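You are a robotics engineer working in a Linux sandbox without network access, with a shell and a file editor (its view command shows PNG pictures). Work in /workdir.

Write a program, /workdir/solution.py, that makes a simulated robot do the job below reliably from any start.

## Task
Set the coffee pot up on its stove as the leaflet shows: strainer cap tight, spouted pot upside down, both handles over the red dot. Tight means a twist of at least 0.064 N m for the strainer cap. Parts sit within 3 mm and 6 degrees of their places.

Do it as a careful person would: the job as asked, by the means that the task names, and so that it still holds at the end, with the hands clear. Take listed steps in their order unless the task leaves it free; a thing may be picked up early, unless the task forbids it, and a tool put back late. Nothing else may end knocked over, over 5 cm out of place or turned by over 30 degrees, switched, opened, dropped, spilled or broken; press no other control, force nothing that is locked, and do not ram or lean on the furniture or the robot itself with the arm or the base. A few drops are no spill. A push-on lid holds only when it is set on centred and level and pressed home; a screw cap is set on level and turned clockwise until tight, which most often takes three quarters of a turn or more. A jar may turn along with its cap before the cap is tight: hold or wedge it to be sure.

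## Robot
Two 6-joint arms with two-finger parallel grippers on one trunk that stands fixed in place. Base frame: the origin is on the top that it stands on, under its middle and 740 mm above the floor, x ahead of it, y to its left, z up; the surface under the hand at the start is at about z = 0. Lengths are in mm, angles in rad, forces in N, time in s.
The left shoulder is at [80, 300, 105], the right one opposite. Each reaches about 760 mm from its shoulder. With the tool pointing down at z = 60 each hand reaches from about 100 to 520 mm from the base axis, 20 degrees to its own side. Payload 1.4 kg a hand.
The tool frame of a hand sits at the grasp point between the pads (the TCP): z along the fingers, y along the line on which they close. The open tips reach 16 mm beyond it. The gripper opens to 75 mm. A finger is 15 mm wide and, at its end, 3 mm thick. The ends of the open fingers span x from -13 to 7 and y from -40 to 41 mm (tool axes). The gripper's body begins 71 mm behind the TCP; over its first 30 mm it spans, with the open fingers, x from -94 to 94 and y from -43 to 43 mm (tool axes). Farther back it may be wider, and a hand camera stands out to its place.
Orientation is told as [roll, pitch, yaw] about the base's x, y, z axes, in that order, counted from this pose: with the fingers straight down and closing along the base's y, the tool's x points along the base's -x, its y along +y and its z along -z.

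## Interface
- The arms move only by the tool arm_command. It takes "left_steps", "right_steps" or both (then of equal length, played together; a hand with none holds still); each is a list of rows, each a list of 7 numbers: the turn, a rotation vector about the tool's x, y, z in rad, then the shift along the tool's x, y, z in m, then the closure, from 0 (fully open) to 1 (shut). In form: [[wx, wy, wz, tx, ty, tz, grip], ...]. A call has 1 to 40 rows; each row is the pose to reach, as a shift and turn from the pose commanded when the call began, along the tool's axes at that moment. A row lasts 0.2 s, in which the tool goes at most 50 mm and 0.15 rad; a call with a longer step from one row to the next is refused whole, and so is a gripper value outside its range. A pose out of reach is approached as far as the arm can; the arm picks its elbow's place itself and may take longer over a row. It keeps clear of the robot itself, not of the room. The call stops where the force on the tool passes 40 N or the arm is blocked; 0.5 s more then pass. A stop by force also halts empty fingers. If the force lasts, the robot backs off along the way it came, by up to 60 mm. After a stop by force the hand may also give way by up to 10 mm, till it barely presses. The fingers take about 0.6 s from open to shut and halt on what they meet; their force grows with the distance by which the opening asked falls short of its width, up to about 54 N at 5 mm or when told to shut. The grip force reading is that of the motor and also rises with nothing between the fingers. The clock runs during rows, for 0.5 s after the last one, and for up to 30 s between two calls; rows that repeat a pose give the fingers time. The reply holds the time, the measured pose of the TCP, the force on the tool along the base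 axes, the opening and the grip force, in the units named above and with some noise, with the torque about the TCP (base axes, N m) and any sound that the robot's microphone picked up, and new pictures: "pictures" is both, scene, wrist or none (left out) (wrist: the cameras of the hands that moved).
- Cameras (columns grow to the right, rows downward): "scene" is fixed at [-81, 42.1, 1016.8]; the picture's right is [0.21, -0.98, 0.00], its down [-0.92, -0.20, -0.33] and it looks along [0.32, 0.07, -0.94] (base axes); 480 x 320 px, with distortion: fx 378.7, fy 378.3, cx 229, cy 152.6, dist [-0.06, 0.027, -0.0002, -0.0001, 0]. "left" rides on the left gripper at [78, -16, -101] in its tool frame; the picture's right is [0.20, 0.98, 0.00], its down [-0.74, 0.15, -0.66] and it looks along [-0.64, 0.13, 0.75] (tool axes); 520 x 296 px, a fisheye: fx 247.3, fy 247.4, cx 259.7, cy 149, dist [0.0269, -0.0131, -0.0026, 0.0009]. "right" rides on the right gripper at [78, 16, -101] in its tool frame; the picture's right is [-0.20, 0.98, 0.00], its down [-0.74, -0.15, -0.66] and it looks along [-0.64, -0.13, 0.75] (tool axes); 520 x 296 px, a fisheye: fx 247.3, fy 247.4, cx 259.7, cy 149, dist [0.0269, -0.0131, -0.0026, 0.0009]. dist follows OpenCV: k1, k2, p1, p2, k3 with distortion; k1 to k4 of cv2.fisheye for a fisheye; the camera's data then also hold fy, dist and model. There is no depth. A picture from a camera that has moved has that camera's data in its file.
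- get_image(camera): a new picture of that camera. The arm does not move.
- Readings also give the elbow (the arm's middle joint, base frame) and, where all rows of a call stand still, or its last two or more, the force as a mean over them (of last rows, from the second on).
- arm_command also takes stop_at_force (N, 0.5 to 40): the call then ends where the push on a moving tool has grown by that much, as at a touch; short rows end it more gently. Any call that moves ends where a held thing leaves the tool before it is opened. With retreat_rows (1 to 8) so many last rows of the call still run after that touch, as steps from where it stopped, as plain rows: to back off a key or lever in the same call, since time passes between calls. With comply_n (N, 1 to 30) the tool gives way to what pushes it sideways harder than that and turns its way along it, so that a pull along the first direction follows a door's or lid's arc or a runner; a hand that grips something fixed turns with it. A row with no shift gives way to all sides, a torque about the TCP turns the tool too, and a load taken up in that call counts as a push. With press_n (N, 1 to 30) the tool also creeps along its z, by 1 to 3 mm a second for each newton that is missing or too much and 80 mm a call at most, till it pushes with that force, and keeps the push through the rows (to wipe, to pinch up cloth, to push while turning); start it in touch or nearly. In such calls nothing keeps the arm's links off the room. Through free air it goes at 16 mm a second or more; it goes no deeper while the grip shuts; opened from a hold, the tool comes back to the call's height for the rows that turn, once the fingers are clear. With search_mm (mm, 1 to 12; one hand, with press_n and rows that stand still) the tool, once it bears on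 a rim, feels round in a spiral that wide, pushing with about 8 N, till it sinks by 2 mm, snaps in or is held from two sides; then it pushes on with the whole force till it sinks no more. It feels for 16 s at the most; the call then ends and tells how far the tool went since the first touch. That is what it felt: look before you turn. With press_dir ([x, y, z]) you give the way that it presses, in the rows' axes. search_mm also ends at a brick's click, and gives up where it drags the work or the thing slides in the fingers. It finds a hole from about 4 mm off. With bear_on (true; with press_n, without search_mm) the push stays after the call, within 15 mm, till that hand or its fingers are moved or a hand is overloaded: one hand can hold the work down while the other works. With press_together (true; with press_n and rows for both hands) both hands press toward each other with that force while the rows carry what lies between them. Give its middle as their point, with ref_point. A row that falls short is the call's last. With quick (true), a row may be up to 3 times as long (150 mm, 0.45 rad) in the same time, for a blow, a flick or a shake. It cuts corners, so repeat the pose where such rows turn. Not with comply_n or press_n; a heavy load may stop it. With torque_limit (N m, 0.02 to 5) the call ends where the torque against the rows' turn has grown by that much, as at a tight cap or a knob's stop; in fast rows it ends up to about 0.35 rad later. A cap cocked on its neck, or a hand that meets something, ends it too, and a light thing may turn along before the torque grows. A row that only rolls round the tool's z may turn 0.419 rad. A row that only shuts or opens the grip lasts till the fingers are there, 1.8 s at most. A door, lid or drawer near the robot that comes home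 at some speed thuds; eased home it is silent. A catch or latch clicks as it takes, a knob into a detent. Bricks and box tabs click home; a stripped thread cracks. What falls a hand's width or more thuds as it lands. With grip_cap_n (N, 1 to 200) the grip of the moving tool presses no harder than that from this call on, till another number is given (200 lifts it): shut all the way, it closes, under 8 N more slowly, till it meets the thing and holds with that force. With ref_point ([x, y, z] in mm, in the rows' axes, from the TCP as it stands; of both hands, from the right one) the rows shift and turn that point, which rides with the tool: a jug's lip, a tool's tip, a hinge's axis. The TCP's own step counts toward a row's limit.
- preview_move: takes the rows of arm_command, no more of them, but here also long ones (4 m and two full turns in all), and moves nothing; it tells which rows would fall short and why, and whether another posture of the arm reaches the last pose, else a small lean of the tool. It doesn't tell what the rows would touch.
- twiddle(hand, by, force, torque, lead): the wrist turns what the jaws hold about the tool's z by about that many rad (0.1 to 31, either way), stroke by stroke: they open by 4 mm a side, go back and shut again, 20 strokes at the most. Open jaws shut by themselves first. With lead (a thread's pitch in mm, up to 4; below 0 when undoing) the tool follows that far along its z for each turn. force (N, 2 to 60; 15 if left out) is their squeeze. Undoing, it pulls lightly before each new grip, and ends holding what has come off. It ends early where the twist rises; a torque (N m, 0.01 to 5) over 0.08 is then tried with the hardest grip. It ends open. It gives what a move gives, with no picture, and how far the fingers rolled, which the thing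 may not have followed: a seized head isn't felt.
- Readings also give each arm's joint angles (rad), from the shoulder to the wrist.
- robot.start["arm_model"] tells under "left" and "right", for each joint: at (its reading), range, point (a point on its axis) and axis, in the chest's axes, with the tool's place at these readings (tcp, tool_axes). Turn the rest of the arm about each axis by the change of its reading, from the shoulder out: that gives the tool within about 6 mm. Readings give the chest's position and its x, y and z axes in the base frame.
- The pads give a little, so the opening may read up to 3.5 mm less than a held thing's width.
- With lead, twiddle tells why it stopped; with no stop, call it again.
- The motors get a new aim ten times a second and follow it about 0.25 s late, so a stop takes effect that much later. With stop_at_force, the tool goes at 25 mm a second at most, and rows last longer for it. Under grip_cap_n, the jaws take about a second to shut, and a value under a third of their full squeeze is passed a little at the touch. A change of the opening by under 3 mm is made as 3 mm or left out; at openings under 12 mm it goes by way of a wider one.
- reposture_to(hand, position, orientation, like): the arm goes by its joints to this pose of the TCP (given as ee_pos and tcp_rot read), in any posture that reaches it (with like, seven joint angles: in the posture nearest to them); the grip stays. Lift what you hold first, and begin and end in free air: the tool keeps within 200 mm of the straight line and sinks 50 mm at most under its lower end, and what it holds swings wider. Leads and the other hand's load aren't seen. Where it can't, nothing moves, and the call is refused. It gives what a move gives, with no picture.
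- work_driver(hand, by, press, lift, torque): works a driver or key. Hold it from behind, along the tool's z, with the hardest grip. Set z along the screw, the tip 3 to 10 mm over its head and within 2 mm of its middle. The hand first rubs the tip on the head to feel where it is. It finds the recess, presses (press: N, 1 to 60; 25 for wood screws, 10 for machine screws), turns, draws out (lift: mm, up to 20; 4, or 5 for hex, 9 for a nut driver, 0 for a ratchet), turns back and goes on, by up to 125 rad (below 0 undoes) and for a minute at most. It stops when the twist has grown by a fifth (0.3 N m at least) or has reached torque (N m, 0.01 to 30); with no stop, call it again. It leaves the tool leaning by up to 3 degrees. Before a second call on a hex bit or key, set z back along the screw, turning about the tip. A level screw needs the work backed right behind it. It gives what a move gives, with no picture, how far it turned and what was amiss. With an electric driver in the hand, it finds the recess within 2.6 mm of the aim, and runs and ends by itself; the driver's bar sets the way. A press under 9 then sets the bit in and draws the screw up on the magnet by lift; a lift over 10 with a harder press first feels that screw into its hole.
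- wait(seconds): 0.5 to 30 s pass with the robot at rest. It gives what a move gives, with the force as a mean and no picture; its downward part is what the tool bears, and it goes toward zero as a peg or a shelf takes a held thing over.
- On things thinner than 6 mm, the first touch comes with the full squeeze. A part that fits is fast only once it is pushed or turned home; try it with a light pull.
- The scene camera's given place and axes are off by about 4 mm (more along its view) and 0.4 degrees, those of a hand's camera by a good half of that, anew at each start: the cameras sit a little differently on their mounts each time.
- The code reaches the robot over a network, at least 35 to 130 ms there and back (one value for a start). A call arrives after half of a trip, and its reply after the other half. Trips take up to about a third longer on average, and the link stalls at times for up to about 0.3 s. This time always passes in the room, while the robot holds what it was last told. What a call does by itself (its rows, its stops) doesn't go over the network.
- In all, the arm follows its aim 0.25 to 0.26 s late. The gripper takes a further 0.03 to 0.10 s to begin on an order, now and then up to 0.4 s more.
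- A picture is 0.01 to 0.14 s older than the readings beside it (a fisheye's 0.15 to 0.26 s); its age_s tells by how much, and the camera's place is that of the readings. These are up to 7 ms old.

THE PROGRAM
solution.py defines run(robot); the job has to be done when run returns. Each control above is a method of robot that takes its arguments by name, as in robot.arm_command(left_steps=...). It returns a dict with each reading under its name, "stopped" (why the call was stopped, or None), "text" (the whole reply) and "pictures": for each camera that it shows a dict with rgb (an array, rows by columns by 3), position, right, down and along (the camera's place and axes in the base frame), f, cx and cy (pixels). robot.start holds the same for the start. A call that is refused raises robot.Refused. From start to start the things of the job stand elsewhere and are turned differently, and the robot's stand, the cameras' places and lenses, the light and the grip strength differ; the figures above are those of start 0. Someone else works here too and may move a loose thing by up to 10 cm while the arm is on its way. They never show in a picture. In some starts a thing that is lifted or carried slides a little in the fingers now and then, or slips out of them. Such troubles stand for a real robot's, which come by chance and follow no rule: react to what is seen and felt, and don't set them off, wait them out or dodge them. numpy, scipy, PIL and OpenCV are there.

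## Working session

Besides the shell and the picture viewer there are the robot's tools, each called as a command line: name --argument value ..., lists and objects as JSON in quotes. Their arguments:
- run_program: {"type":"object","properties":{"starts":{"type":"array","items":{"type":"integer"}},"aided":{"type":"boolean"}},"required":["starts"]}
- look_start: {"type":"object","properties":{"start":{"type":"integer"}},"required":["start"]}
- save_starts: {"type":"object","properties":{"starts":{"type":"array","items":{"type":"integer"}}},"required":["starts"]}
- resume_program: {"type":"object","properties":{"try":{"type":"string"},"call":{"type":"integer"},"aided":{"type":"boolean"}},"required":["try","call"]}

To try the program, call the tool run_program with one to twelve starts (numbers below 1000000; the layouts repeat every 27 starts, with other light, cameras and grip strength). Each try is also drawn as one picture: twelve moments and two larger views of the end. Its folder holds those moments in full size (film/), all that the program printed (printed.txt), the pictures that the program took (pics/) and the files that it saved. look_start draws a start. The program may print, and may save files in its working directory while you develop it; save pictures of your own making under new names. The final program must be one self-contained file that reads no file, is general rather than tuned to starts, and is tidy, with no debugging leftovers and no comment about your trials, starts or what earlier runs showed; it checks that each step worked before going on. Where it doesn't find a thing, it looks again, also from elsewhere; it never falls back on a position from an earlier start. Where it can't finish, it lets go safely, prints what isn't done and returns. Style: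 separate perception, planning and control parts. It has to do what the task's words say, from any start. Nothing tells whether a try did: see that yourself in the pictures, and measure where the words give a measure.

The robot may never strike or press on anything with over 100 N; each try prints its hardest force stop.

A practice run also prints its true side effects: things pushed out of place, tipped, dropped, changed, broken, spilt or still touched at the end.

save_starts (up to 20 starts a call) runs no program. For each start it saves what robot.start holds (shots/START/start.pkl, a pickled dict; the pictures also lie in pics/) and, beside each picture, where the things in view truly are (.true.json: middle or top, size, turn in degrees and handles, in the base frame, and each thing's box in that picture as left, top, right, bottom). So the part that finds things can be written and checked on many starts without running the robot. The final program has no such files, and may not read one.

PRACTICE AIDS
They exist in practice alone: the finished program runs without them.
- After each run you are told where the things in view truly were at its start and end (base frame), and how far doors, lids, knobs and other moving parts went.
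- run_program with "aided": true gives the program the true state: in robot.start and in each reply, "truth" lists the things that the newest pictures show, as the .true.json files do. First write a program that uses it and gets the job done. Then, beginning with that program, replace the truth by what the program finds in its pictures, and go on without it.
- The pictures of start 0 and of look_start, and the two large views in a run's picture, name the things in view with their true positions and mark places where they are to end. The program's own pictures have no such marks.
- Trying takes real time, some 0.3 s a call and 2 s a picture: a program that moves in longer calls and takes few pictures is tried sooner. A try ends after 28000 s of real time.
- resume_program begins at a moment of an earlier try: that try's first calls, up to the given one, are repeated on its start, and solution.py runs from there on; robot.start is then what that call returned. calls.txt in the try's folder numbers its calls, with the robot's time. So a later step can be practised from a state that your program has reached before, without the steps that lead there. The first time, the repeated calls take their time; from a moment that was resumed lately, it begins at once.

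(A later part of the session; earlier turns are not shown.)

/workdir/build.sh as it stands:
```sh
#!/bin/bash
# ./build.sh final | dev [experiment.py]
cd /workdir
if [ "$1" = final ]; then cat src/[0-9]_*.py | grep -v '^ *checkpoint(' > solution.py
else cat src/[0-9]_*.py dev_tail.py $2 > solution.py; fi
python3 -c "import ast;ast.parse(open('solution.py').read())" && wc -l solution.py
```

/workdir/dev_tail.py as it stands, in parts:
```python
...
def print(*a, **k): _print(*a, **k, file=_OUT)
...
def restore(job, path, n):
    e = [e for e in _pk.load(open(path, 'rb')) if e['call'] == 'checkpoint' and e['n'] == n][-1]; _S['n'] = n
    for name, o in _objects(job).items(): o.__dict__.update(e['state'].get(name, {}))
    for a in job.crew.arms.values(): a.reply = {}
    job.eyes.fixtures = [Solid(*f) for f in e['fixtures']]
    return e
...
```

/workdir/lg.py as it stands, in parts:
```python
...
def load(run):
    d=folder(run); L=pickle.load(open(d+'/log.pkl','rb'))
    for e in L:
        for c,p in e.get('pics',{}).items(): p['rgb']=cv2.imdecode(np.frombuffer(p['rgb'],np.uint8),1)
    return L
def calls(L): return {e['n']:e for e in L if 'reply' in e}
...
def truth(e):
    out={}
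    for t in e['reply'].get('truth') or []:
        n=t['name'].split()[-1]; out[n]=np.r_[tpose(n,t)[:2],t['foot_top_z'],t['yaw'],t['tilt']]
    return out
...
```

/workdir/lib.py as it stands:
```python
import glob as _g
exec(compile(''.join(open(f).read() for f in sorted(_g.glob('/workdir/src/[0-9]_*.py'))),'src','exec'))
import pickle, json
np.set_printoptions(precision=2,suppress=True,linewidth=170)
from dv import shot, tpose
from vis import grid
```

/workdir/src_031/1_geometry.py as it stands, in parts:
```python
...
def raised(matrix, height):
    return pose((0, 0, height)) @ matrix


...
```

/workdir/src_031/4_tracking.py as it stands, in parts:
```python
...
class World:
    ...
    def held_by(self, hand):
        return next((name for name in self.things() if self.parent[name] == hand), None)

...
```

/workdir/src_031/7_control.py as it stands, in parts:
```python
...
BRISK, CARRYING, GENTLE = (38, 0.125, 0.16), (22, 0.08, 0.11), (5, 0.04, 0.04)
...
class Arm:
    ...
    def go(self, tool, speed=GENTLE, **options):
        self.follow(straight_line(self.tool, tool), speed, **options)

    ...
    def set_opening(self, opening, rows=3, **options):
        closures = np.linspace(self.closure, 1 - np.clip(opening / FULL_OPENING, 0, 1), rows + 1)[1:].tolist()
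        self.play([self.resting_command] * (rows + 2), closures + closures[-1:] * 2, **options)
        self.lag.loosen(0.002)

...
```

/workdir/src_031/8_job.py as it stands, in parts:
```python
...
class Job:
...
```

```bash
cd /workdir && python3 - <<'E'
from lg import *
L=load('32_30'); C=calls(L)
for n in range(0,36):
    if n in C: print(n,C[n]['call'],list(C[n].get('pics',{})), C[n].get('where','')[:60] if 'where' in C[n] else '')
E
python3 lg.py 32_30 14,19,31,32,33,34 1 t
```

```text
1 reposture_to [] searches<complete<work
2 arm_command [] searches<complete<work
3 reposture_to [] searches<complete<work
4 arm_command [] searches<complete<work
5 get_image ['scene'] scan_scene<searches<complete
6 arm_command ['left'] confirm<complete<work
7 arm_command ['left'] calibrate<confirm<complete
8 arm_command ['left'] calibrate<confirm<complete
9 arm_command ['left'] calibrate<confirm<complete
10 arm_command [] calibrate<confirm<complete
11 arm_command ['right'] calibrate<confirm<complete
12 arm_command ['right'] calibrate<confirm<complete
13 arm_command ['right'] calibrate<confirm<complete
14 arm_command ['right'] confirm<complete<work
15 arm_command [] confirm<complete<work
16 arm_command ['left'] confirm<complete<work
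17 arm_command ['left'] confirm<complete<work
18 arm_command [] confirm<complete<work
19 arm_command ['right'] confirm<complete<work
20 get_image ['scene'] scan_scene<searches<complete
21 arm_command [] searches<complete<work
22 arm_command [] searches<complete<work
23 get_image ['scene'] scan_scene<searches<complete
24 get_image ['scene'] scan_scene<searches<complete
25 arm_command [] searches<complete<work
26 arm_command ['left'] searches<complete<work
27 arm_command ['left'] searches<complete<work
28 arm_command ['left'] searches<complete<work
29 arm_command ['left'] searches<complete<work
30 arm_command [] searches<complete<work
31 arm_command ['right'] searches<complete<work
32 arm_command ['right'] searches<complete<work
33 arm_command ['right'] searches<complete<work
34 arm_command ['right'] searches<complete<work
35 arm_command ['right'] searches<complete<work
14 {'stove': [367.0, 228.0, 0.0, 67.0, -119.0, 0.0], 'burner': [321.0, -8.0, 0.0, 24.0, -66.0, 0.0], 'boiler': [109.0, 173.0, 0.0, 60.0, -69.0, 0.0], 'basket': [196.0, 342.0, 0.0, 68.0, -144.0, 0.0], 'cap': [346.0, 411.0, 0.0, 13.0, 28.0, 0.0]}
19 {'stove': [367.0, 228.0, 0.0, 67.0, -119.0, 0.0], 'burner': [321.0, -8.0, 0.0, 24.0, -66.0, 0.0], 'boiler': [109.0, 173.0, 0.0, 60.0, -69.0, 0.0], 'basket': [196.0, 342.0, 0.0, 68.0, -144.0, 0.0], 'pot': [269.0, -176.0, 0.0, 60.0, -119.0, 0.0], 'cap': [346.0, 411.0, 0.0, 13.0, 28.0, 0.0]}
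31 {'stove': [367.0, 228.0, 0.0, 67.0, -119.0, 0.0], 'burner': [321.0, -8.0, 0.0, 24.0, -66.0, 0.0], 'boiler': [109.0, 173.0, 0.0, 60.0, -69.0, 0.0], 'basket': [196.0, 342.0, 0.0, 68.0, -144.0, 0.0], 'pot': [269.0, -176.0, 0.0, 60.0, -119.0, 0.0], 'cap': [346.0, 411.0, 0.0, 13.0, 28.0, 0.0]}
32 {'stove': [367.0, 228.0, 0.0, 67.0, -119.0, 0.0], 'burner': [321.0, -8.0, 0.0, 24.0, -66.0, 0.0], 'boiler': [109.0, 173.0, 0.0, 60.0, -69.0, 0.0], 'basket': [196.0, 342.0, 0.0, 68.0, -144.0, 0.0], 'pot': [269.0, -176.0, 0.0, 60.0, -119.0, 0.0], 'cap': [346.0, 411.0, 0.0, 13.0, 28.0, 0.0]}
33 {'stove': [367.0, 228.0, 0.0, 67.0, -119.0, 0.0], 'burner': [321.0, -8.0, 0.0, 24.0, -66.0, 0.0], 'boiler': [109.0, 173.0, 0.0, 60.0, -69.0, 0.0], 'basket': [196.0, 342.0, 0.0, 68.0, -144.0, 0.0], 'pot': [269.0, -176.0, 0.0, 60.0, -119.0, 0.0], 'cap': [346.0, 411.0, 0.0, 13.0, 28.0, 0.0]}
34 {'stove': [367.0, 228.0, 0.0, 67.0, -119.0, 0.0], 'burner': [321.0, -8.0, 0.0, 24.0, -66.0, 0.0], 'boiler': [109.0, 173.0, 0.0, 60.0, -69.0, 0.0], 'basket': [196.0, 342.0, 0.0, 68.0, -144.0, 0.0], 'pot': [269.0, -176.0, 0.0, 60.0, -119.0, 0.0], 'cap': [346.0, 411.0, 0.0, 13.0, 28.0, 0.0]}
```

View /workdir/v/a.png

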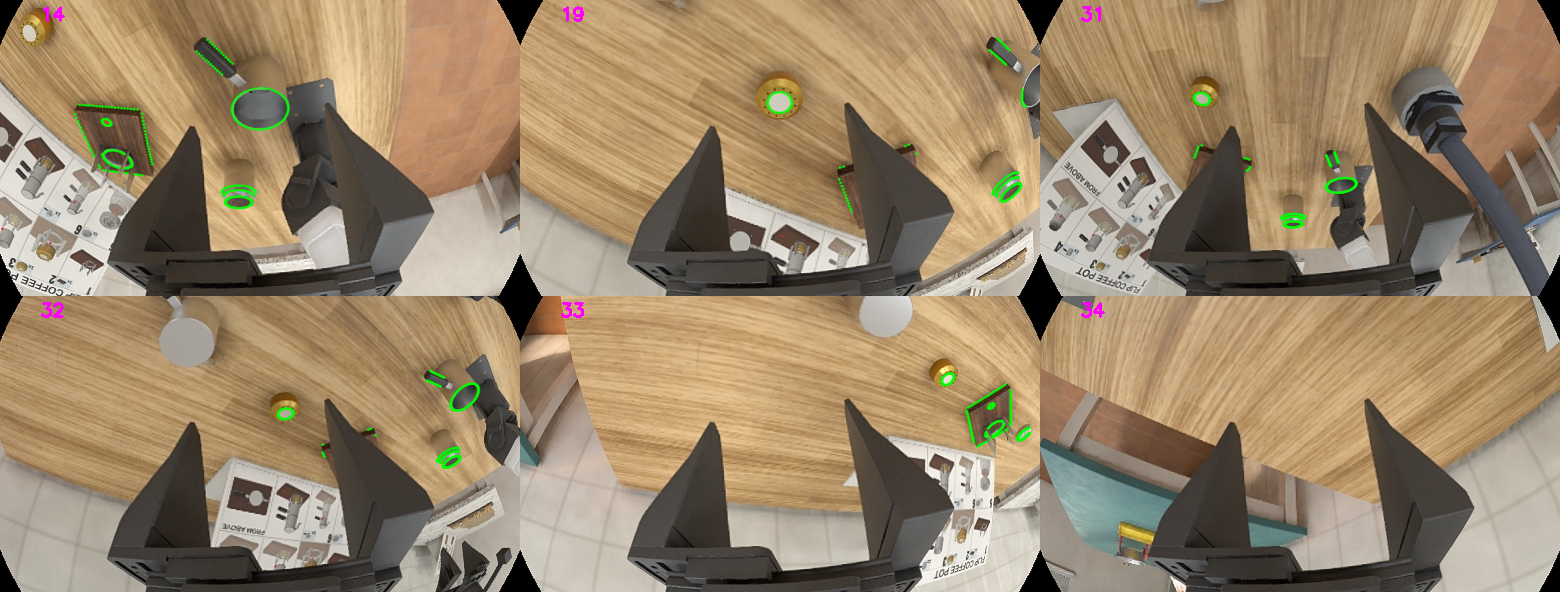

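```bash
cd /workdir && cat > t_out.py <<'E'
from lg import *
import re
tot=0
for d in sorted(glob.glob('runs/0*')):
    run=int(d[5:8])
    if run<20: continue
    try: L=pickle.load(open(d+'/log.pkl','rb'))
    except Exception as x: continue
    C=calls(L)
    if len(C)<100: continue
    tot+=1
    for n,e in C.items():
        s=e['reply'].get('stopped') or ''
        if 'left the tool' in s:
            hand='left' if 'left hand' in s else 'right'
            rows=len(e['args'].get(hand+'_steps',[])) if 'args' in e else '?'
            last=max(k for k in C if k<n and C[k]['reply'].get('truth'))
            t0=truth(C[last])
            later={}
            for k in sorted(C):
                if k>=n and k<n+12:
                    for a,v in truth(C[k]).items(): later.setdefault(a,v)
            held=[a for a,v in t0.items() if a!='leaflet' and np.hypot(*(v[:2]-np.array(C[last]['reply'][hand+'_ee_pos'][:2])))<30]
            print(d[5:],n,s[:22],'of',rows,e.get('where','')[:30],'tcp',np.round(e['reply'][hand+'_ee_pos']),'from',np.round(C[n-1]['reply'][hand+'_ee_pos']),{a:later.get(a,np.zeros(0)).round().tolist() for a in held})
print(tot)
E
python3 t_out.py 2>&1 | cut -c1-260; cat dev_tail.py | head -100
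```

```text
021_start1 26 stopped in row 8 (left of 11 lift<bring<place tcp [ 345. -112.   54.] from [ 343. -112.   29.] {'burner': [338.0, -122.0, 0.0, 24.0, -50.0, 0.0]}
026_start5 60 stopped in row 8 (left of 11 lift<bring<place tcp [340.  78.  94.] from [340.  77.  70.] {'basket': [337.0, 96.0, 0.0, 68.0, -175.0, 0.0]}
026_start5 210 stopped in row 6 (righ of 29 put_down<bring<place tcp [ 382. -158.  132.] from [ 381. -161.   67.] {'pot': [341.0, -185.0, -19.0, 69.0, 100.0, 90.0]}
029_start11 63 stopped in row 18 (lef of 33 put_on<bring<place tcp [340. 187. 230.] from [343. 406. 101.] {'basket': [293.0, 53.0, -14.0, 80.0, -124.0, 111.0]}
031_start22 212 stopped in row 6 (left of 24 hover<put_on<bring tcp [252. -11. 161.] from [250. -14.  73.] {'pot': [251.0, 23.0, 0.0, 60.0, -110.0, 0.0]}
032_start28 62 stopped in row 6 (left of 27 hover<put_on<bring tcp [264. 244. 189.] from [263. 244.  98.] {'basket': [121.0, 138.0, 5.0, 83.0, 138.0, 90.0]}
49


# ---------------------------------------------------------------- development harness
import pickle as _pk, traceback as _tb, copy as _cp, sys as _sys
np.set_printoptions(precision=2, suppress=True, linewidth=200)
import io as _io
_OUT = _io.StringIO(); _print = print
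def print(*a, **k): _print(*a, **k, file=_OUT)
_LOG = []; _S = {'n': 0, 'truth': {}}
def _truth(t):
    n = t['name'].split()[-1]; a = np.radians(t['yaw']); o = {'boiler': -30, 'pot': -14.5, 'stove': -21.5}.get(n, 0)
    return n, np.array([t['centre'][0] + o * cos(a), t['centre'][1] + o * sin(a), t['foot_top_z'][0], t['yaw'], t['tilt']])
def _where():
    f = _sys._getframe(2); out = []
    while f:
        if isinstance(f.f_locals.get('self'), (Job, Survey, Handling, Screwing)) and f.f_code.co_name[0] != '_': out.append(f.f_code.co_name)
        f = f.f_back
    return '<'.join(out[:3])
class _Robot:
    def __init__(s, r): s.r = r; s.start = r.start; s.Refused = r.Refused
    def __getattr__(s, name):
        def call(**k):
            try: o = getattr(s.r, name)(**k)
            except s.Refused as x: print('#%d REFUSED' % _S['n'], name, x); raise
            _S['n'] += 1
            e = {'n': _S['n'], 'call': name, 'args': k, 'where': _where(), 'reply': {a: b for a, b in o.items() if a not in ('pictures', 'arm_model')}}
            if o.get('pictures'):
                e['pics'] = {c: {**p, 'rgb': cv2.imencode('.png', np.asarray(p['rgb']))[1].tobytes()} for c, p in o['pictures'].items()}
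            if 'job' in _S: e['cmd'] = {h: a.commanded for h, a in _S['job'].crew.arms.items()}
            _LOG.append(e)
            if o.get('truth'): _S['truth'] = dict(_truth(t) for t in o['truth'] if 'foot_top_z' in t)
            txt = o.get('text', '')
            snd = [l for l in txt.splitlines() if 'sound' in l.lower() or 'heard' in l.lower()]
            if o.get('stopped') or snd: print('#%d' % _S['n'], 'STOP/SOUND', o.get('stopped'), snd, e['where'])
            return o
        return call
_SKIP = ('robot', 'eyes', 'world', 'lag', 'reply', 'crew', 'arms', 'survey', 'handling', 'screwing', 'last_picture', 'stack')
def _objects(job):
    o = {'job': job, 'world': job.world, 'eyes': job.eyes, 'survey': job.survey, 'handling': job.handling, 'screwing': job.screwing, 'crew': job.crew, 'stack': job.stack}
    for h, a in job.crew.arms.items(): o[h] = a; o[h + ' lag'] = a.lag
    return o
def checkpoint(_, label, **more):
    more = {k: (tuple(v) if isinstance(v, tuple) else v) for k, v in more.items()}
    print('#%d checkpoint' % _S['n'], label, *(['%s lean %.2f merit %.0f' % (more['transfer'][1], to_polar('left', more['transfer'][2])[4], more['transfer'][0])] if 'transfer' in more else []))
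    _LOG.append({'n': _S['n'], 'call': 'checkpoint', 'label': label, 'more': more, 'fixtures': [(f.frame, f.half, f.is_round) for f in _S['job'].eyes.fixtures],
                 'state': _cp.deepcopy({n: {k: v for k, v in o.__dict__.items() if k not in _SKIP and k != 'fixtures'} for n, o in _objects(_S['job']).items()})})
def restore(job, path, n):
    e = [e for e in _pk.load(open(path, 'rb')) if e['call'] == 'checkpoint' and e['n'] == n][-1]; _S['n'] = n
    for name, o in _objects(job).items(): o.__dict__.update(e['state'].get(name, {}))
    for a in job.crew.arms.values(): a.reply = {}
    job.eyes.fixtures = [Solid(*f) for f in e['fixtures']]
    return e
_fit0, _look0, _init0, _follow0, _press0 = Eyes.fit, Crew.look, Job.__init__, Arm.follow, Arm.press_along
def _fit(s, name, *a, **k):
    f = _fit0(s, name, *a, **k)
    if f: _S.setdefault('fits', []).append('%s %.2f/%d/%.0f' % (name[:3], f.support, len(f.slopes), f.surprise))
    return f
def _look(s, hand, *first):
    _S['fits'] = []; w = s.world
    before = _cp.deepcopy(w.__dict__)
    r = _look0(s, hand, *first)
    _LOG.append({'n': _S['n'], 'call': 'look', 'hand': hand, 'first': first, 'before': before, 'after': _cp.deepcopy({k_: v for k_, v in w.__dict__.items() if k_ != 'covariance'}), 'opening': dict(s.eyes.opening), 'leaflet': s.eyes.leaflet, 'seen': r, 'confirmed': set(s.eyes.confirmed)})
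    extra = ''; T = _S['truth']
    for name in first[:1]:
        if name in PARTS and PARTS[name].base in w.things() and w.parent[name] is not None:
            m = _S['job'].stack.miss_of(name)
            if norm(m[:2, 3]) < 25:
                extra = ' MISS %s y%.1f t%.1f' % (m[:3, 3].round(1), np.degrees(yaw_of(m)) * THINGS[name].has_yaw, np.degrees(-m[2, 0] if name == 'boiler' else tilt_of(m))); b = PARTS[name].base
                if name in T and b in T and 'stove' in T:
                    extra += ' true %s y%.0f t%.0f' % ((rot_z(-radians(T['stove'][3])) @ (T[name][:3] - T[b][:3]) - (0, 0, PARTS[name].seat)).round(1), wrap(radians(T[name][3] - T['stove'][3])) * 57.3 * THINGS[name].has_yaw, T[name][4])
    print('#%d %s %s %s |' % (_S['n'], _where().replace('expect<', '').split('<')[0], hand[0], ','.join(first)), ' '.join(_S['fits']), ('NOT SEEN %s' % (set(first) - r)) if set(first) - r else '', extra)
    return r
def _init(s, robot): _init0(s, robot); _S['job'] = s
def _follow(s, tools, *a, **k):
    q = s.world.joints_at(s.hand, tools[-1]); r = _follow0(s, tools, *a, **k)
    if _VERBOSE: print('#%d   move %s' % (_S['n'], s.hand[0]), 'to', tools[-1][:3, 3].round(0), 'err', (s.tool[:3, 3] - tools[-1][:3, 3]).round(1), 'dq', ((s.joints - q) * 1000).round(0), 'w%.1f' % s.opening)
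    return r
def _press(s, tools, push):
    r = _press0(s, tools, push); J = jacobian(s.hand, s.joints); J[:3] /= 1000
    W = np.linalg.solve(J.T, JOINT_STIFFNESS * (s.joints - joints_for(s.hand, s.commanded) - s.lag.expected(0)))
    print('#%d   press twist %.2f lag-twist %.2f F' % (_S['n'], r, W[5]), s.reply[s.hand + '_wrist_force'], 'err', (s.tool[:3, 3] - tools[-1][:3, 3]).round(1))
    return r
Eyes.fit, Crew.look, Job.__init__, Arm.follow, Arm.press_along = _fit, _look, _init, _follow, _press
_tinit = Trouble.__init__
def _trouble(s, *a):
    Exception.__init__(s, *a); print('#%d TROUBLE' % _S['n'], a, '<'.join(f.name for f in _tb.extract_stack()[::-1][1:7]))
Trouble.__init__ = _trouble
_VERBOSE = False
_run0 = run
def run(robot):
    try: (globals().get('experiment') or _run0)(_Robot(robot))
    except Exception: print(_tb.format_exc())
    finally:
        try:
            T = _S['truth']; T.update(_truth(t) for t in robot.get_image(camera='scene').get('truth') or [] if 'foot_top_z' in t)
            if 'stove' in T: print('FINAL', ' '.join('%s %.1f/%.0f/y%.0f/t%.0f' % (n[:3], norm(T[n][:2] - T['stove'][:2]), T[n][2], wrap(radians(T[n][3] - T['stove'][3])) * 57.3 * THINGS[n].has_yaw, T[n][4]) for n in PARTS if n in T), 'calls', _S['n'])
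        except Exception as x: print('nofinal', x)
        print('END', [s.words for s in _S['job'].open_steps()][:1] if 'job' in _S else ''); open('log.txt', 'w').write(_OUT.getvalue())
        _pk.dump(_LOG, open('log.pkl', 'wb'))
        _print('END', [s.words for s in _S['job'].open_steps()][:1] if 'job' in _S else '', _OUT.getvalue().count('TROUBLE'), 'troubles', 'CRASH' * ('Traceback' in _OUT.getvalue()))
```

```bash
cd /workdir && cat src/2_models.py
```

```text
# ======================================================================================
# Models: the robot
# ======================================================================================

HANDS = ("left", "right")
MIRROR = {"left": -1, "right": 1}
FOOT = {"left": np.array([60.0, 300.0, 0.0]), "right": np.array([60.0, -300.0, 0.0])}
SHOULDER_OUT, SHOULDER_UP, UPPER_ARM, WRIST_DROP = 20.0, 105.0, 264.0, 74.0
FOREARM, ELBOW_CRANK = hypot(245, 60), atan2(60, 245)
WRIST_IN_TOOL = np.array([-44.0, 0.0, -166.3])
MOVING_JOINTS = [0, 1, 3, 4, 5, 6]
JOINT_LOW = np.array([-2.583, -1.535, 0.035, -1.535, 0.035, -2.059])
JOINT_HIGH = np.array([3.019, 2.059, 3.054, 1.535, 3.106, 2.059])
JOINT_STIFFNESS = np.array([80.0, 80.0, 80.0, 10.0, 10.0, 10.0])
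DOWN = np.diag([-1.0, 1.0, -1.0])
FULL_OPENING = 75.0
CAMERA_IN_TOOL = {
    hand: pose((78.2, 16.1 * m, -99.8), rot_z(m * 0.2049) @ rot_y(-0.7163) @ rot_z(pi / 2))
    for hand, m in MIRROR.items()}

# A finger from its end back: z, the x of its two edges, and its thickness (tool axes).
FINGER_PROFILE = np.array([[15.5, -4, 6.5, 3], [0, -19, 8, 6], [-20, -38, 9, 10],
                           [-40, -62, 10, 19], [-58, -98, 10, 27], [-80, -98, 10, 27]])


def arm_chain(hand, q):
    """The tool's pose, and a point on each joint's axis with the axes."""
    m = MIRROR[hand]
    swing = rot_z(m * q[0])
    out, side, up = swing.T
    shoulder = FOOT[hand] + SHOULDER_OUT * out + SHOULDER_UP * up
    elbow = shoulder + UPPER_ARM * (sin(q[1]) * out + cos(q[1]) * up)
    slope = q[1] + q[2] - ELBOW_CRANK
    knuckle = elbow + FOREARM * (sin(slope) * out + cos(slope) * up)
    pitched = swing @ rot_y(q[1] + q[2] + q[3] - pi)
    wrist = knuckle - WRIST_DROP * pitched[:, 2]
    turned = pitched @ rot_x(-m * (q[4] - pi / 2)) @ rot_z(-m * q[5])
    tool = pose(wrist - turned @ DOWN @ WRIST_IN_TOOL, turned @ DOWN)
    points = np.array([FOOT[hand], shoulder, elbow, knuckle, wrist, wrist])
    axes = np.array([m * up, side, side, side, -m * pitched[:, 0], -m * turned[:, 2]])
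    return tool, points, axes


def tool_pose(hand, q):
    return arm_chain(hand, q)[0]


def jacobian(hand, q):
    tool, points, axes = arm_chain(hand, q)
    return np.vstack([np.cross(axes, tool[:3, 3] - points).T, axes.T])


def joints_for(hand, tool):
    """The joint angles, elbow up, for a pose of the tool; None beyond the arm's length."""
    m = MIRROR[hand]
    x, y, z = carry(tool, WRIST_IN_TOOL) - FOOT[hand]
    swing = atan2(y, x)
    rest = rot_z(-swing) @ tool[:3, :3] @ DOWN
    pitch = atan2(rest[0, 2], rest[2, 2])
    out = hypot(x, y) - SHOULDER_OUT + WRIST_DROP * sin(pitch)
    up = z - SHOULDER_UP + WRIST_DROP * cos(pitch)
    cosine = (out ** 2 + up ** 2 - UPPER_ARM ** 2 - FOREARM ** 2) / (2 * UPPER_ARM * FOREARM)
    if abs(cosine) > 0.985:
        return None
    bend = acos(cosine)
    lift = atan2(out, up) - atan2(FOREARM * sin(bend), UPPER_ARM + FOREARM * cosine)
    elbow = bend + ELBOW_CRANK
    return np.array([m * swing, lift, elbow, pitch + pi - lift - elbow,
                     pi / 2 + m * asin(rest[1, 2]), -m * atan2(rest[1, 0], rest[1, 1])])


def finger_balls(opening):
    """Balls (x, y, z, radius) that fill both fingers, in the tool frame."""
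    balls = []
    for z in (14, 10, 5, 0, -6, -12, -20, -29, -40, -55, -70):
        back, front, thick = (np.interp(-z, -FINGER_PROFILE[:, 0], FINGER_PROFILE[:, k])
                              for k in (1, 2, 3))
        radius = thick / 2
        for x in np.linspace(back + radius, front - radius, 3 if z > -10 else 5):
            balls += [(x, side * (opening / 2 + radius), z, radius) for side in (-1, 1)]
    return np.array(balls)


def palm_balls(hand):
    """Balls round the gripper's body and its camera, in the tool frame."""
    y = CAMERA_IN_TOOL[hand][1, 3]
    return np.array([(x, side, -96, 27) for x in (-12, -45, -78) for side in (-30, 0, 30)]
                    + [(-44, 0, -135, 36), (15, y / 2, -122, 14), (45, y, -122, 14), (84, y, -109, 24)])


def link_balls(points, axes, m):
    """Balls along the upper arm (the first six), the forearm and the wrist."""
    _, shoulder, elbow, knuckle, wrist, _ = points
    crank = elbow + 0.18 * (knuckle - elbow) + 40 * np.cross(unit(knuckle - elbow), axes[1])
    centres = np.vstack([np.linspace(shoulder, elbow, 6), elbow, np.linspace(crank, knuckle, 6),
                         wrist, wrist - m * 55 * axes[4]])
    return np.column_stack([centres, [44] * 6 + [54, 46, 38, 36, 36, 38, 46, 38, 40]])


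def arm_balls(hand, q, fingers, tool=None):
    """Balls round a whole arm: 15 for its links, then the hand's."""
    read_tool, points, axes = arm_chain(hand, q)
    balls = np.vstack([palm_balls(hand), fingers])
    balls[:, :3] = carry(read_tool if tool is None else tool, balls[:, :3])
    return np.vstack([link_balls(points, axes, MIRROR[hand]), balls])


MAST = [cylinder(52, 0, 40), cylinder(36, 0, 130), box((-180, -60, 590), (-90, 60, 730)),
        cylinder(20, 0, 520).placed(pose((0, 0, 100), rot_y(-0.335)))]
ARM_STANDS = [solid.placed(pose(FOOT[hand])) for hand in HANDS
              for solid in (box((-38, -102, 0), (38, 102, 20)), cylinder(50, 0, 110))]
MAST_SET, OPEN_FINGERS = SolidSet(MAST), finger_balls(FULL_OPENING)
STAND_BOUNDS = SolidSet([solid.placed(pose(FOOT[hand])) for hand in HANDS
                         for solid in (box((-29, -99, 0), (29, 99, 48)), cylinder(52, 0, 118))])


def ball_gap(some, others):
    return (norm(some[:, None, :3] - others[:, :3]) - some[:, None, 3] - others[:, 3]).min()


def body_gap(hand, q):
    """The gap between an arm and the robot as the robot reckons it; it follows no command without one."""
    balls = arm_balls(hand, q, OPEN_FINGERS)
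    return min((MAST_SET.distances(balls[2:, :3]) - balls[2:, 3]).min(),
               (STAND_BOUNDS.distances(balls[13:, :3]) - balls[13:, 3]).min(), ball_gap(balls[:7], balls[13:]))


def press_offset(hand, q, push):
    """The offset of the commands that makes the soft joints press straight down with a force."""
    return -push * jacobian(hand, q)[2] / 1000 / JOINT_STIFFNESS


def is_in_range(q, margin=0.0):
    return q is not None and (q > JOINT_LOW + margin).all() and (q < JOINT_HIGH - margin).all()


# ======================================================================================
# Models: the things
# ======================================================================================
# A thing's frame lies on its axis at its foot; x points to the handle or to the red dot.

BRIGHTNESS, WARMTH, REDNESS, BLUE = range(4)
FALL, DARK_LINE, RISE, END_OF_SMOOTH = -1, 0, 1, 2

# An outline to fit: points with their outward directions and tangents, the picture channel
# it shows in, what that channel does on the way out, from which side it can be used, and how
# far it seems shifted toward the eye, as the edge of a rounded, mirroring rim does.
Edge = namedtuple("Edge", "points outward tangent channel look side drift")

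# solids: its shape. edges: for the exact fit. patches: (material, points) for the search.
Thing = namedtuple("Thing", "height has_yaw solids edges patches")


def round_edge(radius, z, channel, look, side="all", drift=0.0, x=0.0, count=48):
    outward = ring(1, 0, count)
    return Edge(ring(radius, z, count, x), outward, np.cross((0, 0, 1), outward), channel, look, side, drift)


def straight_edge(start, end, outward, channel, look, side="all", count=20):
    points = np.linspace(start, end, count + 2)[1:-1]
    return Edge(points, np.tile(outward, (count, 1)), np.tile(unit(points[1] - points[0]), (count, 1)),
                channel, look, side, 0.0)


def board_edges(z, side):
    corners = [(-54.6, -52.1, z), (98.4, -52.1, z), (98.4, 52.1, z), (-54.6, 52.1, z)]
    outward = [(0, -1, 0), (1, 0, 0), (0, 1, 0), (-1, 0, 0)]
    return [straight_edge(corners[k], corners[(k + 1) % 4], outward[k], BRIGHTNESS, RISE, side)
            for k in range(4)]


def can(handle_z, rims, extra=()):
    """The boiler and the pot: a metal can with a black handle."""
    handle = [straight_edge((47, 0, handle_z), (86, 0, handle_z), (0, 7.0 * side, 0),
                            BRIGHTNESS, RISE, "rod", 12) for side in (-1, 1)]
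    return Thing(
        60, True,
        [cylinder(28, 0, 60), cylinder(7, 28, 88).placed(pose((0, 0, handle_z), rot_y(pi / 2))), *extra],
        rims + handle,
        [("metal", np.vstack([ring(21, 60, 10), ring(9, 60, 4)])),
         ("wood", ring(39, 60, 14)[1:]),
         ("black", lattice((52, 62, 72, 82), [0], [handle_z])),
         ("wood", np.vstack([lattice((60, 80), (-17, 17), [handle_z]), (100, 0, handle_z)]))])


THINGS = {
    "stove": Thing(
        67, True,
        [box((-55, -52, 0), (98, 52, 14))]
        + [box((27, -2, 14), (39, 2, 67)).placed(upright(yaw=pi / 4 + k * pi / 2)) for k in range(4)],
        board_edges(14, "far") + board_edges(2.0, "near")
        + [round_edge(27.2, 21.3, BRIGHTNESS, FALL, "far"), round_edge(23.95, 21.4, BRIGHTNESS, RISE, "near"),
           round_edge(7.05, 15.2, REDNESS, FALL, x=80.7, count=20)],
        [("brown", np.vstack([lattice((-46, 0, 44, 66, 90), (-43, 43), [14]),
                              lattice((-46, 44, 60), (-12, 12), [14])])),
         ("red", ring(2, 14, 3, 80.7)),
         ("wood", np.vstack([lattice((-40, 0, 40, 80), (-68, 68), [7]),
                             lattice((-71, 114), (-30, 30), [7])]))]),
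    "burner": Thing(
        24, False, [cylinder(22, 0, 17), cylinder(17, 0, 24)],
        [round_edge(10.95, 24.7, WARMTH, RISE, drift=1.5, count=32), round_edge(21.75, 0.4, WARMTH, FALL, "foot")],
        [("metal", ring(4, 24, 4)), ("brass", ring(18, 21, 10)), ("wood", ring(38, 14, 10))]),
    "boiler": can(43.7, [round_edge(27.9, 59.9, WARMTH, RISE, drift=0.55, count=64),
                         round_edge(28.0, 0, BRIGHTNESS, END_OF_SMOOTH, "foot", count=64)]),
    "basket": Thing(
        68, False, [cylinder(26, 0, 50), cylinder(28, 49, 53), cylinder(23.5, 50, 68)],
        [round_edge(21.05, 68.7, BRIGHTNESS, RISE, drift=1.3), round_edge(28.1, 52.6, WARMTH, RISE, "near"),
         round_edge(24.45, 58.5, BRIGHTNESS, DARK_LINE, "near"), round_edge(25.05, 0.5, WARMTH, FALL, "foot")],
        [("brown", np.vstack([ring(14, 66, 8), ring(5, 66, 3)])), ("thin metal", ring(24.5, 64, 12)),
         ("wood", ring(43, 58, 12))]),
    "cap": Thing(
        13, False, [cylinder(25.4, 0, 12.5)],
        [round_edge(25.1, 13.2, WARMTH, RISE, drift=4.0, count=64), round_edge(25.4, 0, WARMTH, FALL, "foot"),
         round_edge(3.8, 13.7, BRIGHTNESS, DARK_LINE, "close", drift=1.9, count=12),
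         round_edge(11.9, 13.7, BRIGHTNESS, DARK_LINE, "close", drift=1.9, count=32)],
        [("bright metal", ring(21, 13, 10)), ("metal", ring(10, 13, 6)), ("wood", ring(33, 12, 12))]),
    "pot": can(15.4, [round_edge(28.0, 59.7, WARMTH, RISE, drift=3.3, count=64),
                    round_edge(27.7, -1.5, WARMTH, FALL, "foot")],
               [box((-59, -5, 14), (-28, 5, 56))]),
}

# The leaflet leans back from its foot at y = -96; the wall is behind it.
LEAFLET_FACE = pose((0, -96, 0), rot_x(radians(60)))
LEAFLET_SOLIDS = [box((-212, 0, -12), (212, 308, 0)).placed(LEAFLET_FACE),
                  box((-212, -20, 0), (212, 98, 130)), box((-212, 50, 0), (212, 98, 265))]
WALL, WALL_BEHIND_LEAFLET = box((-450, 0, 0), (450, 300, 900)), 115
LEAFLET_PATCHES = [
    ("bright metal", carry(LEAFLET_FACE, np.vstack([lattice(range(-190, 200, 38), [12], [0]),
                                                    lattice((-196, 196), (30, 130, 170, 280), [0]),
                                                    lattice((-100, 2, 100), (50, 110, 200), [0])]))),
    ("brown", carry(LEAFLET_FACE, [(-140, 190, 0), (-160, 194, 0), (65, 45, 0), (180, 52, 0),
                                   (125, 50, 0), (175, 90, 0), (125, 92, 0)])),
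    ("wood", np.vstack([lattice(range(-200, 201, 50), [-112], [0]), lattice((-232, 232), [-90], [0])]))]

# How a part goes on: what carries it, its seat above that thing's foot, its play there, and the
# heights above the seat at which it first meets that thing and from which it finds its own way.
# How it is held: its width, the height of the finger ends above its foot, how far behind them its
# axis passes, and the best lean of the hand.
Part = namedtuple("Part", "base seat play entry guided width tip_height depth lean")
PARTS = {
    "burner": Part("stove", 16, 1.2, 51, 4.0, 44, 12.5, 2, 0.38),
    "boiler": Part("stove", 56, 1.2, 11, 4.0, 56, 32, 10, 0.1),
    "basket": Part("boiler", 10, 0.5, 50, 3.0, 48, 57, 5, 0.1),
    "cap": Part("basket", 64.2, 0.3, 4, 2.3, 51, 3.5, 5, 0.1),
    "pot": Part("basket", 53, 0.8, 18, 3.0, 56, 30, 10, 0.1),
}
GRIP_DEPTH = {name: THINGS[name].height - part.tip_height for name, part in PARTS.items()}
THREAD_PITCH, THREAD_LENGTH = 3.0, 6.0

# Pressed down this hard, the basket does not turn along: while the cap runs free, and till it is tight.
LIGHT_PRESS, FULL_PRESS = 16.0, 27.0
```

```bash
cd /workdir && python3 - <<'E'
from lg import *
L=load('32_28'); C=calls(L)
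for n in range(57,68):
    e=C[n]; r=e['reply']
    print(n,e['call'],e['where'][:25],r.get('time_s'),r.get('left_ee_pos'),r.get('left_tcp_rot'),r.get('left_gripper_width'),r.get('left_gripper_force'),truth(e).get('basket'))
print(C[62]['reply']['text'][:600])
print(np.round(C[62]['args']['left_steps'],3)[:10])
E
python3 lg.py 32_28 60,61,62 1; ls runs/032_start28/film
```

```text
57 arm_command reach_for<bring<place 154.9 [262.7, 244.5, 71.3] [-0.002, -0.335, 0.03] 75.1 0.1 [266. 242.   0.  68. 114.   0.]
58 arm_command home_in<reach_for<bring 156.6 [264.2, 243.8, 71.0] [-0.005, -0.339, 0.032] 75.1 0.0 [266. 242.   0.  68. 114.   0.]
59 arm_command grip<bring<place 158.1 [264.2, 243.8, 71.1] [-0.007, -0.339, 0.033] 53.5 0.1 [266. 242.   0.  68. 114.   0.]
60 arm_command grip<bring<place 159.9 [265.5, 243.0, 73.4] [-0.012, -0.349, 0.035] 43.9 45.9 [267. 241.   0.  70. 117.   1.]
61 arm_command lift<bring<place 162.6 [263.4, 244.4, 97.8] [-0.01, -0.349, 0.035] 43.9 45.4 [264. 242.  25.  94. 117.   1.]
62 arm_command hover<put_on<bring 165.1 [264.3, 244.1, 189.0] [-0.012, -0.349, 0.035] 38.3 0.2 [121. 138.   5.  83. 138.  90.]
63 reposture_to free_hands<work<run 165.9 [264.2, 244.0, 189.0] [-0.012, -0.349, 0.035] 38.3 0.0 [121. 138.   5.  83. 138.  90.]
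64 arm_command free_hands<work<run 166.7 [264.2, 244.0, 189.0] [-0.012, -0.351, 0.035] 38.3 0.0 [121. 138.   5.  83. 138.  90.]
65 arm_command free_hands<work<run 168.5 [264.3, 243.7, 189.2] [-0.012, -0.349, 0.033] 75.1 0.0 [121. 138.   5.  83. 138.  90.]
66 arm_command searches<complete<work 171.1 [271.9, 406.2, 231.8] [-0.009, -0.457, 0.534] 75.1 0.1 [121. 138.   5.  83. 138.  90.]
67 get_image scan_scene<searches<compl None None None None None [121. 138.   5.  83. 138.  90.]
time_s: 165.1
left_ee_pos: [264.3, 244.1, 189.0]
left_tcp_rot: [-0.012, -0.349, 0.035]
left_wrist_force: [0.1, 0.7, -1.0]
left_wrist_torque: [-0.04, 0.04, 0.02]
left_gripper_width: 38.3
left_gripper_force: 0.2
left_joint angles: [0.281, -0.342, 0.0, 1.845, 1.302, 1.665, 0.297]
left_elbow: [-6.0, 318.8, 353.9]
right_ee_pos: [270.6, -403.8, 228.2]
right_tcp_rot: [-0.033, -0.396, -0.501]
right_wrist_force: [-1.1, -1.2, 0.3]
right_wrist_torque: [0.02, -0.01, 0.01]
right_gripper_width: 75.1
right_gripper_force: 0.1
right_joint angles: [-0.426, -0.251, 0.0, 1.627, 1.372, 1.632, 0.07]
right_elbow: [1
[[ 0.002 -0.007 -0.    -0.003  0.    -0.01   0.493]
 [-0.004  0.008 -0.    -0.007  0.001 -0.021  0.493]
 [ 0.001  0.009 -0.    -0.014  0.    -0.04   0.493]
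 [ 0.001  0.009 -0.    -0.022  0.    -0.06   0.493]
 [ 0.001  0.009 -0.    -0.029  0.    -0.08   0.493]
 [ 0.001  0.009 -0.    -0.036  0.    -0.1    0.493]
 [ 0.001  0.009 -0.    -0.043 -0.    -0.118  0.493]
 [ 0.02   0.01   0.049 -0.044 -0.01  -0.127  0.493]
 [ 0.053 -0.006  0.119 -0.045 -0.025 -0.128  0.493]
 [ 0.081 -0.005  0.19  -0.041 -0.038 -0.129  0.493]]
60 
61 
62 
00_0s.png
01_52s.png
02_88s.png
03_152s.png
04_209s.png
05_245s.png
06_269s.png
07_309s.png
08_316s.png
09_339s.png
10_357s.png
11_380s.png
```

View /workdir/v/a.png

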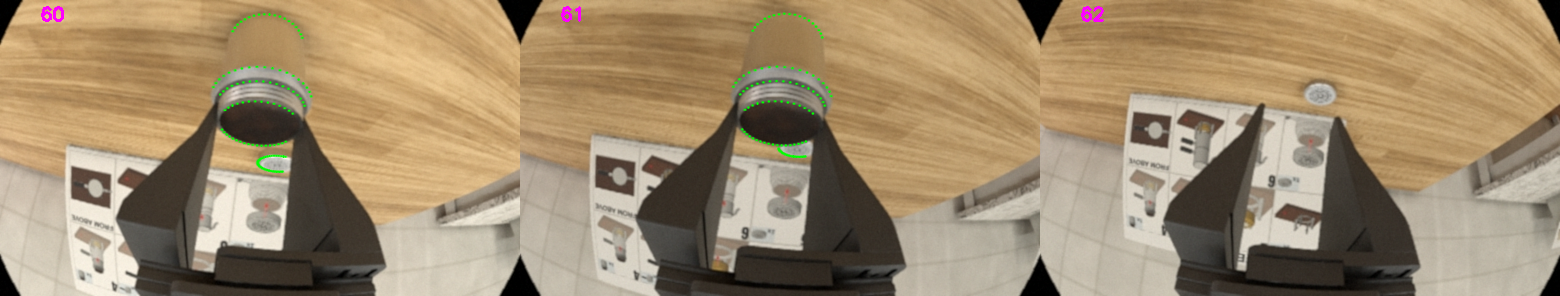

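```bash
cd /workdir && cat > e9.py <<'E'
def experiment(robot):
    L=_pk.load(open('/workdir/runs/032_start28/log.pkl','rb'))
    e=[e for e in L if e.get('n')==62 and e['call']=='arm_command'][0]
    r=robot.r.arm_command(left_steps=e['args']['left_steps'],pictures='both')
    _print(r['stopped'],r['left_ee_pos'],r['left_gripper_width'],[ (t['name'],t['centre'],t['tilt']) for t in r['truth'] if 'basket' in t['name']])
    for k in range(2):
        r=robot.r.get_image(camera='scene')
        _print([ (t['name'],t['centre'],t['tilt']) for t in r['truth'] if 'basket' in t['name']])
E
./build.sh dev e9.py
```

```text
2463 solution.py
```

resume_program --try "032_start28" --call 61 --aided true

```text
start 28: the program ran to its end; ended at 165 s after 4 calls; force stops 0; side effects: none; picture: runs/033_start28/film.png
truly, at the start (base frame, mm): spirit stove middle [143.0, 92.0, 34.0], turned 98.0 degrees; brass burner middle [341.0, -121.0, 12.0], turned -50.0 degrees; water boiler middle [291.0, 65.0, 30.0], turned 70.0 degrees; coffee basket middle [266.0, 242.0, 34.0], turned 114.0 degrees; spouted pot middle [171.0, -64.0, 30.0], turned 165.0 degrees; strainer cap middle [442.0, 293.0, 6.0], turned -19.0 degrees; leaflet middle [612.0, 154.0, 133.0], turned -87.0 degrees
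truly, at the end (base frame, mm): spirit stove middle [143.0, 92.0, 34.0], turned 98.0 degrees; water boiler middle [140.0, 101.0, 86.0], turned 101.0 degrees; coffee basket middle [180.0, 133.0, 50.0], turned 164.0 degrees; spouted pot middle [171.0, -64.0, 30.0], turned 165.0 degrees; strainer cap middle [442.0, 293.0, 6.0], turned -19.0 degrees; leaflet middle [612.0, 154.0, 133.0], turned -87.0 degrees
stopped in row 6 (left hand): the held thing left the tool; the commanded pose is now the measured one [263.6, 244.0, 189.0] 36.2 [('coffee basket', [180.0, 133.0, 50.0], 180)]
[('coffee basket', [180.0, 133.0, 50.0], 180)]
[('coffee basket', [180.0, 133.0, 50.0], 180)]
END  0 troubles
```

```bash
cd /workdir && cat > e9.py <<'E'
def experiment(robot):
    L=_pk.load(open('/workdir/runs/032_start28/log.pkl','rb'))
    e=[e for e in L if e.get('n')==62 and e['call']=='arm_command'][0]
    rows=[r[:6]+[1.0] for r in e['args']['left_steps']]
    r=robot.r.arm_command(left_steps=rows,pictures='both',grip_cap_n=12)
    _print(r['stopped'],r['left_ee_pos'],r['left_gripper_width'],r['left_gripper_force'],[ (t['name'],t['centre'],t['tilt']) for t in r['truth'] if 'basket' in t['name']])
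    r=robot.r.get_image(camera='scene')
    _print([ (t['name'],t['centre'],t['tilt']) for t in r['truth'] if 'basket' in t['name']])
E
./build.sh dev e9.py
```

```text
2463 solution.py
```

resume_program --try "032_start28" --call 61 --aided true

```text
start 28: the program ran to its end; ended at 165 s after 3 calls; force stops 0; side effects: none; picture: runs/034_start28/film.png
truly, at the start (base frame, mm): spirit stove middle [143.0, 92.0, 34.0], turned 98.0 degrees; brass burner middle [341.0, -121.0, 12.0], turned -50.0 degrees; water boiler middle [291.0, 65.0, 30.0], turned 70.0 degrees; coffee basket middle [266.0, 242.0, 34.0], turned 114.0 degrees; spouted pot middle [171.0, -64.0, 30.0], turned 165.0 degrees; strainer cap middle [442.0, 293.0, 6.0], turned -19.0 degrees; leaflet middle [612.0, 154.0, 133.0], turned -87.0 degrees
truly, at the end (base frame, mm): spirit stove middle [143.0, 92.0, 34.0], turned 98.0 degrees; water boiler middle [140.0, 101.0, 86.0], turned 101.0 degrees; coffee basket middle [168.0, 374.0, 33.0], turned 28.0 degrees; spouted pot middle [171.0, -64.0, 30.0], turned 165.0 degrees; strainer cap middle [442.0, 293.0, 6.0], turned -19.0 degrees; leaflet middle [612.0, 154.0, 133.0], turned -87.0 degrees
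stopped in row 7 (left hand): the held thing left the tool; the commanded pose is now the measured one [264.2, 244.1, 206.0] 24.8 0.0 [('coffee basket', [167.0, 373.0, 33.0], 112)]
[('coffee basket', [168.0, 374.0, 33.0], 111)]
END  0 troubles
```

```bash
cd /workdir && cat > e9.py <<'E'
def experiment(robot):
    job=Job(robot); e=restore(job,'/workdir/runs/032_start29/log.pkl',86)
    hand=e['more']['transfer'][1]; name=job.world.held_by(hand); arm=job.crew.arms[hand]
    def tell(tag):
        r=robot.r.get_image(camera='scene'); r2=robot.r.get_image(camera=hand)
        _print(tag,[(t['centre'],t['tilt']) for t in r['truth']+r2['truth'] if name in t['name']][:1])
    arm.go(raised(arm.tool,60),CARRYING); tell('up')
    arm.set_opening(75,2); tell('dropped')
E
./build.sh dev e9.py
```

```text
2463 solution.py
```

resume_program --try "032_start29" --call 86 --aided true

```text
start 29: the program ran to its end; ended at 240 s after 7 calls; force stops 0; side effects: none; picture: runs/035_start29/film.png
truly, at the start (base frame, mm): spirit stove middle [200.0, -3.0, 34.0], turned -29.0 degrees; brass burner middle [382.0, 7.0, 12.0], turned 130.0 degrees; water boiler middle [265.0, 200.0, 30.0], turned 175.0 degrees; coffee basket middle [434.0, 244.0, 34.0], turned -159.0 degrees; spouted pot middle [361.0, -299.0, 30.0], turned -157.0 degrees; strainer cap middle [309.0, 412.0, 6.0], turned -91.0 degrees; leaflet middle [606.0, 40.0, 133.0], turned -89.0 degrees
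truly, at the end (base frame, mm): spirit stove middle [200.0, -3.0, 34.0], turned -29.0 degrees; water boiler middle [208.0, -7.0, 86.0], turned -26.0 degrees; spouted pot middle [361.0, -299.0, 30.0], turned -157.0 degrees; strainer cap middle [309.0, 412.0, 6.0], turned -91.0 degrees; leaflet middle [606.0, 40.0, 133.0], turned -89.0 degrees
up [([432.0, 245.0, 115.0], 1)]
dropped [([226.0, 354.0, 34.0], 180)]
END ['the basket in the boiler'] 0 troubles
```

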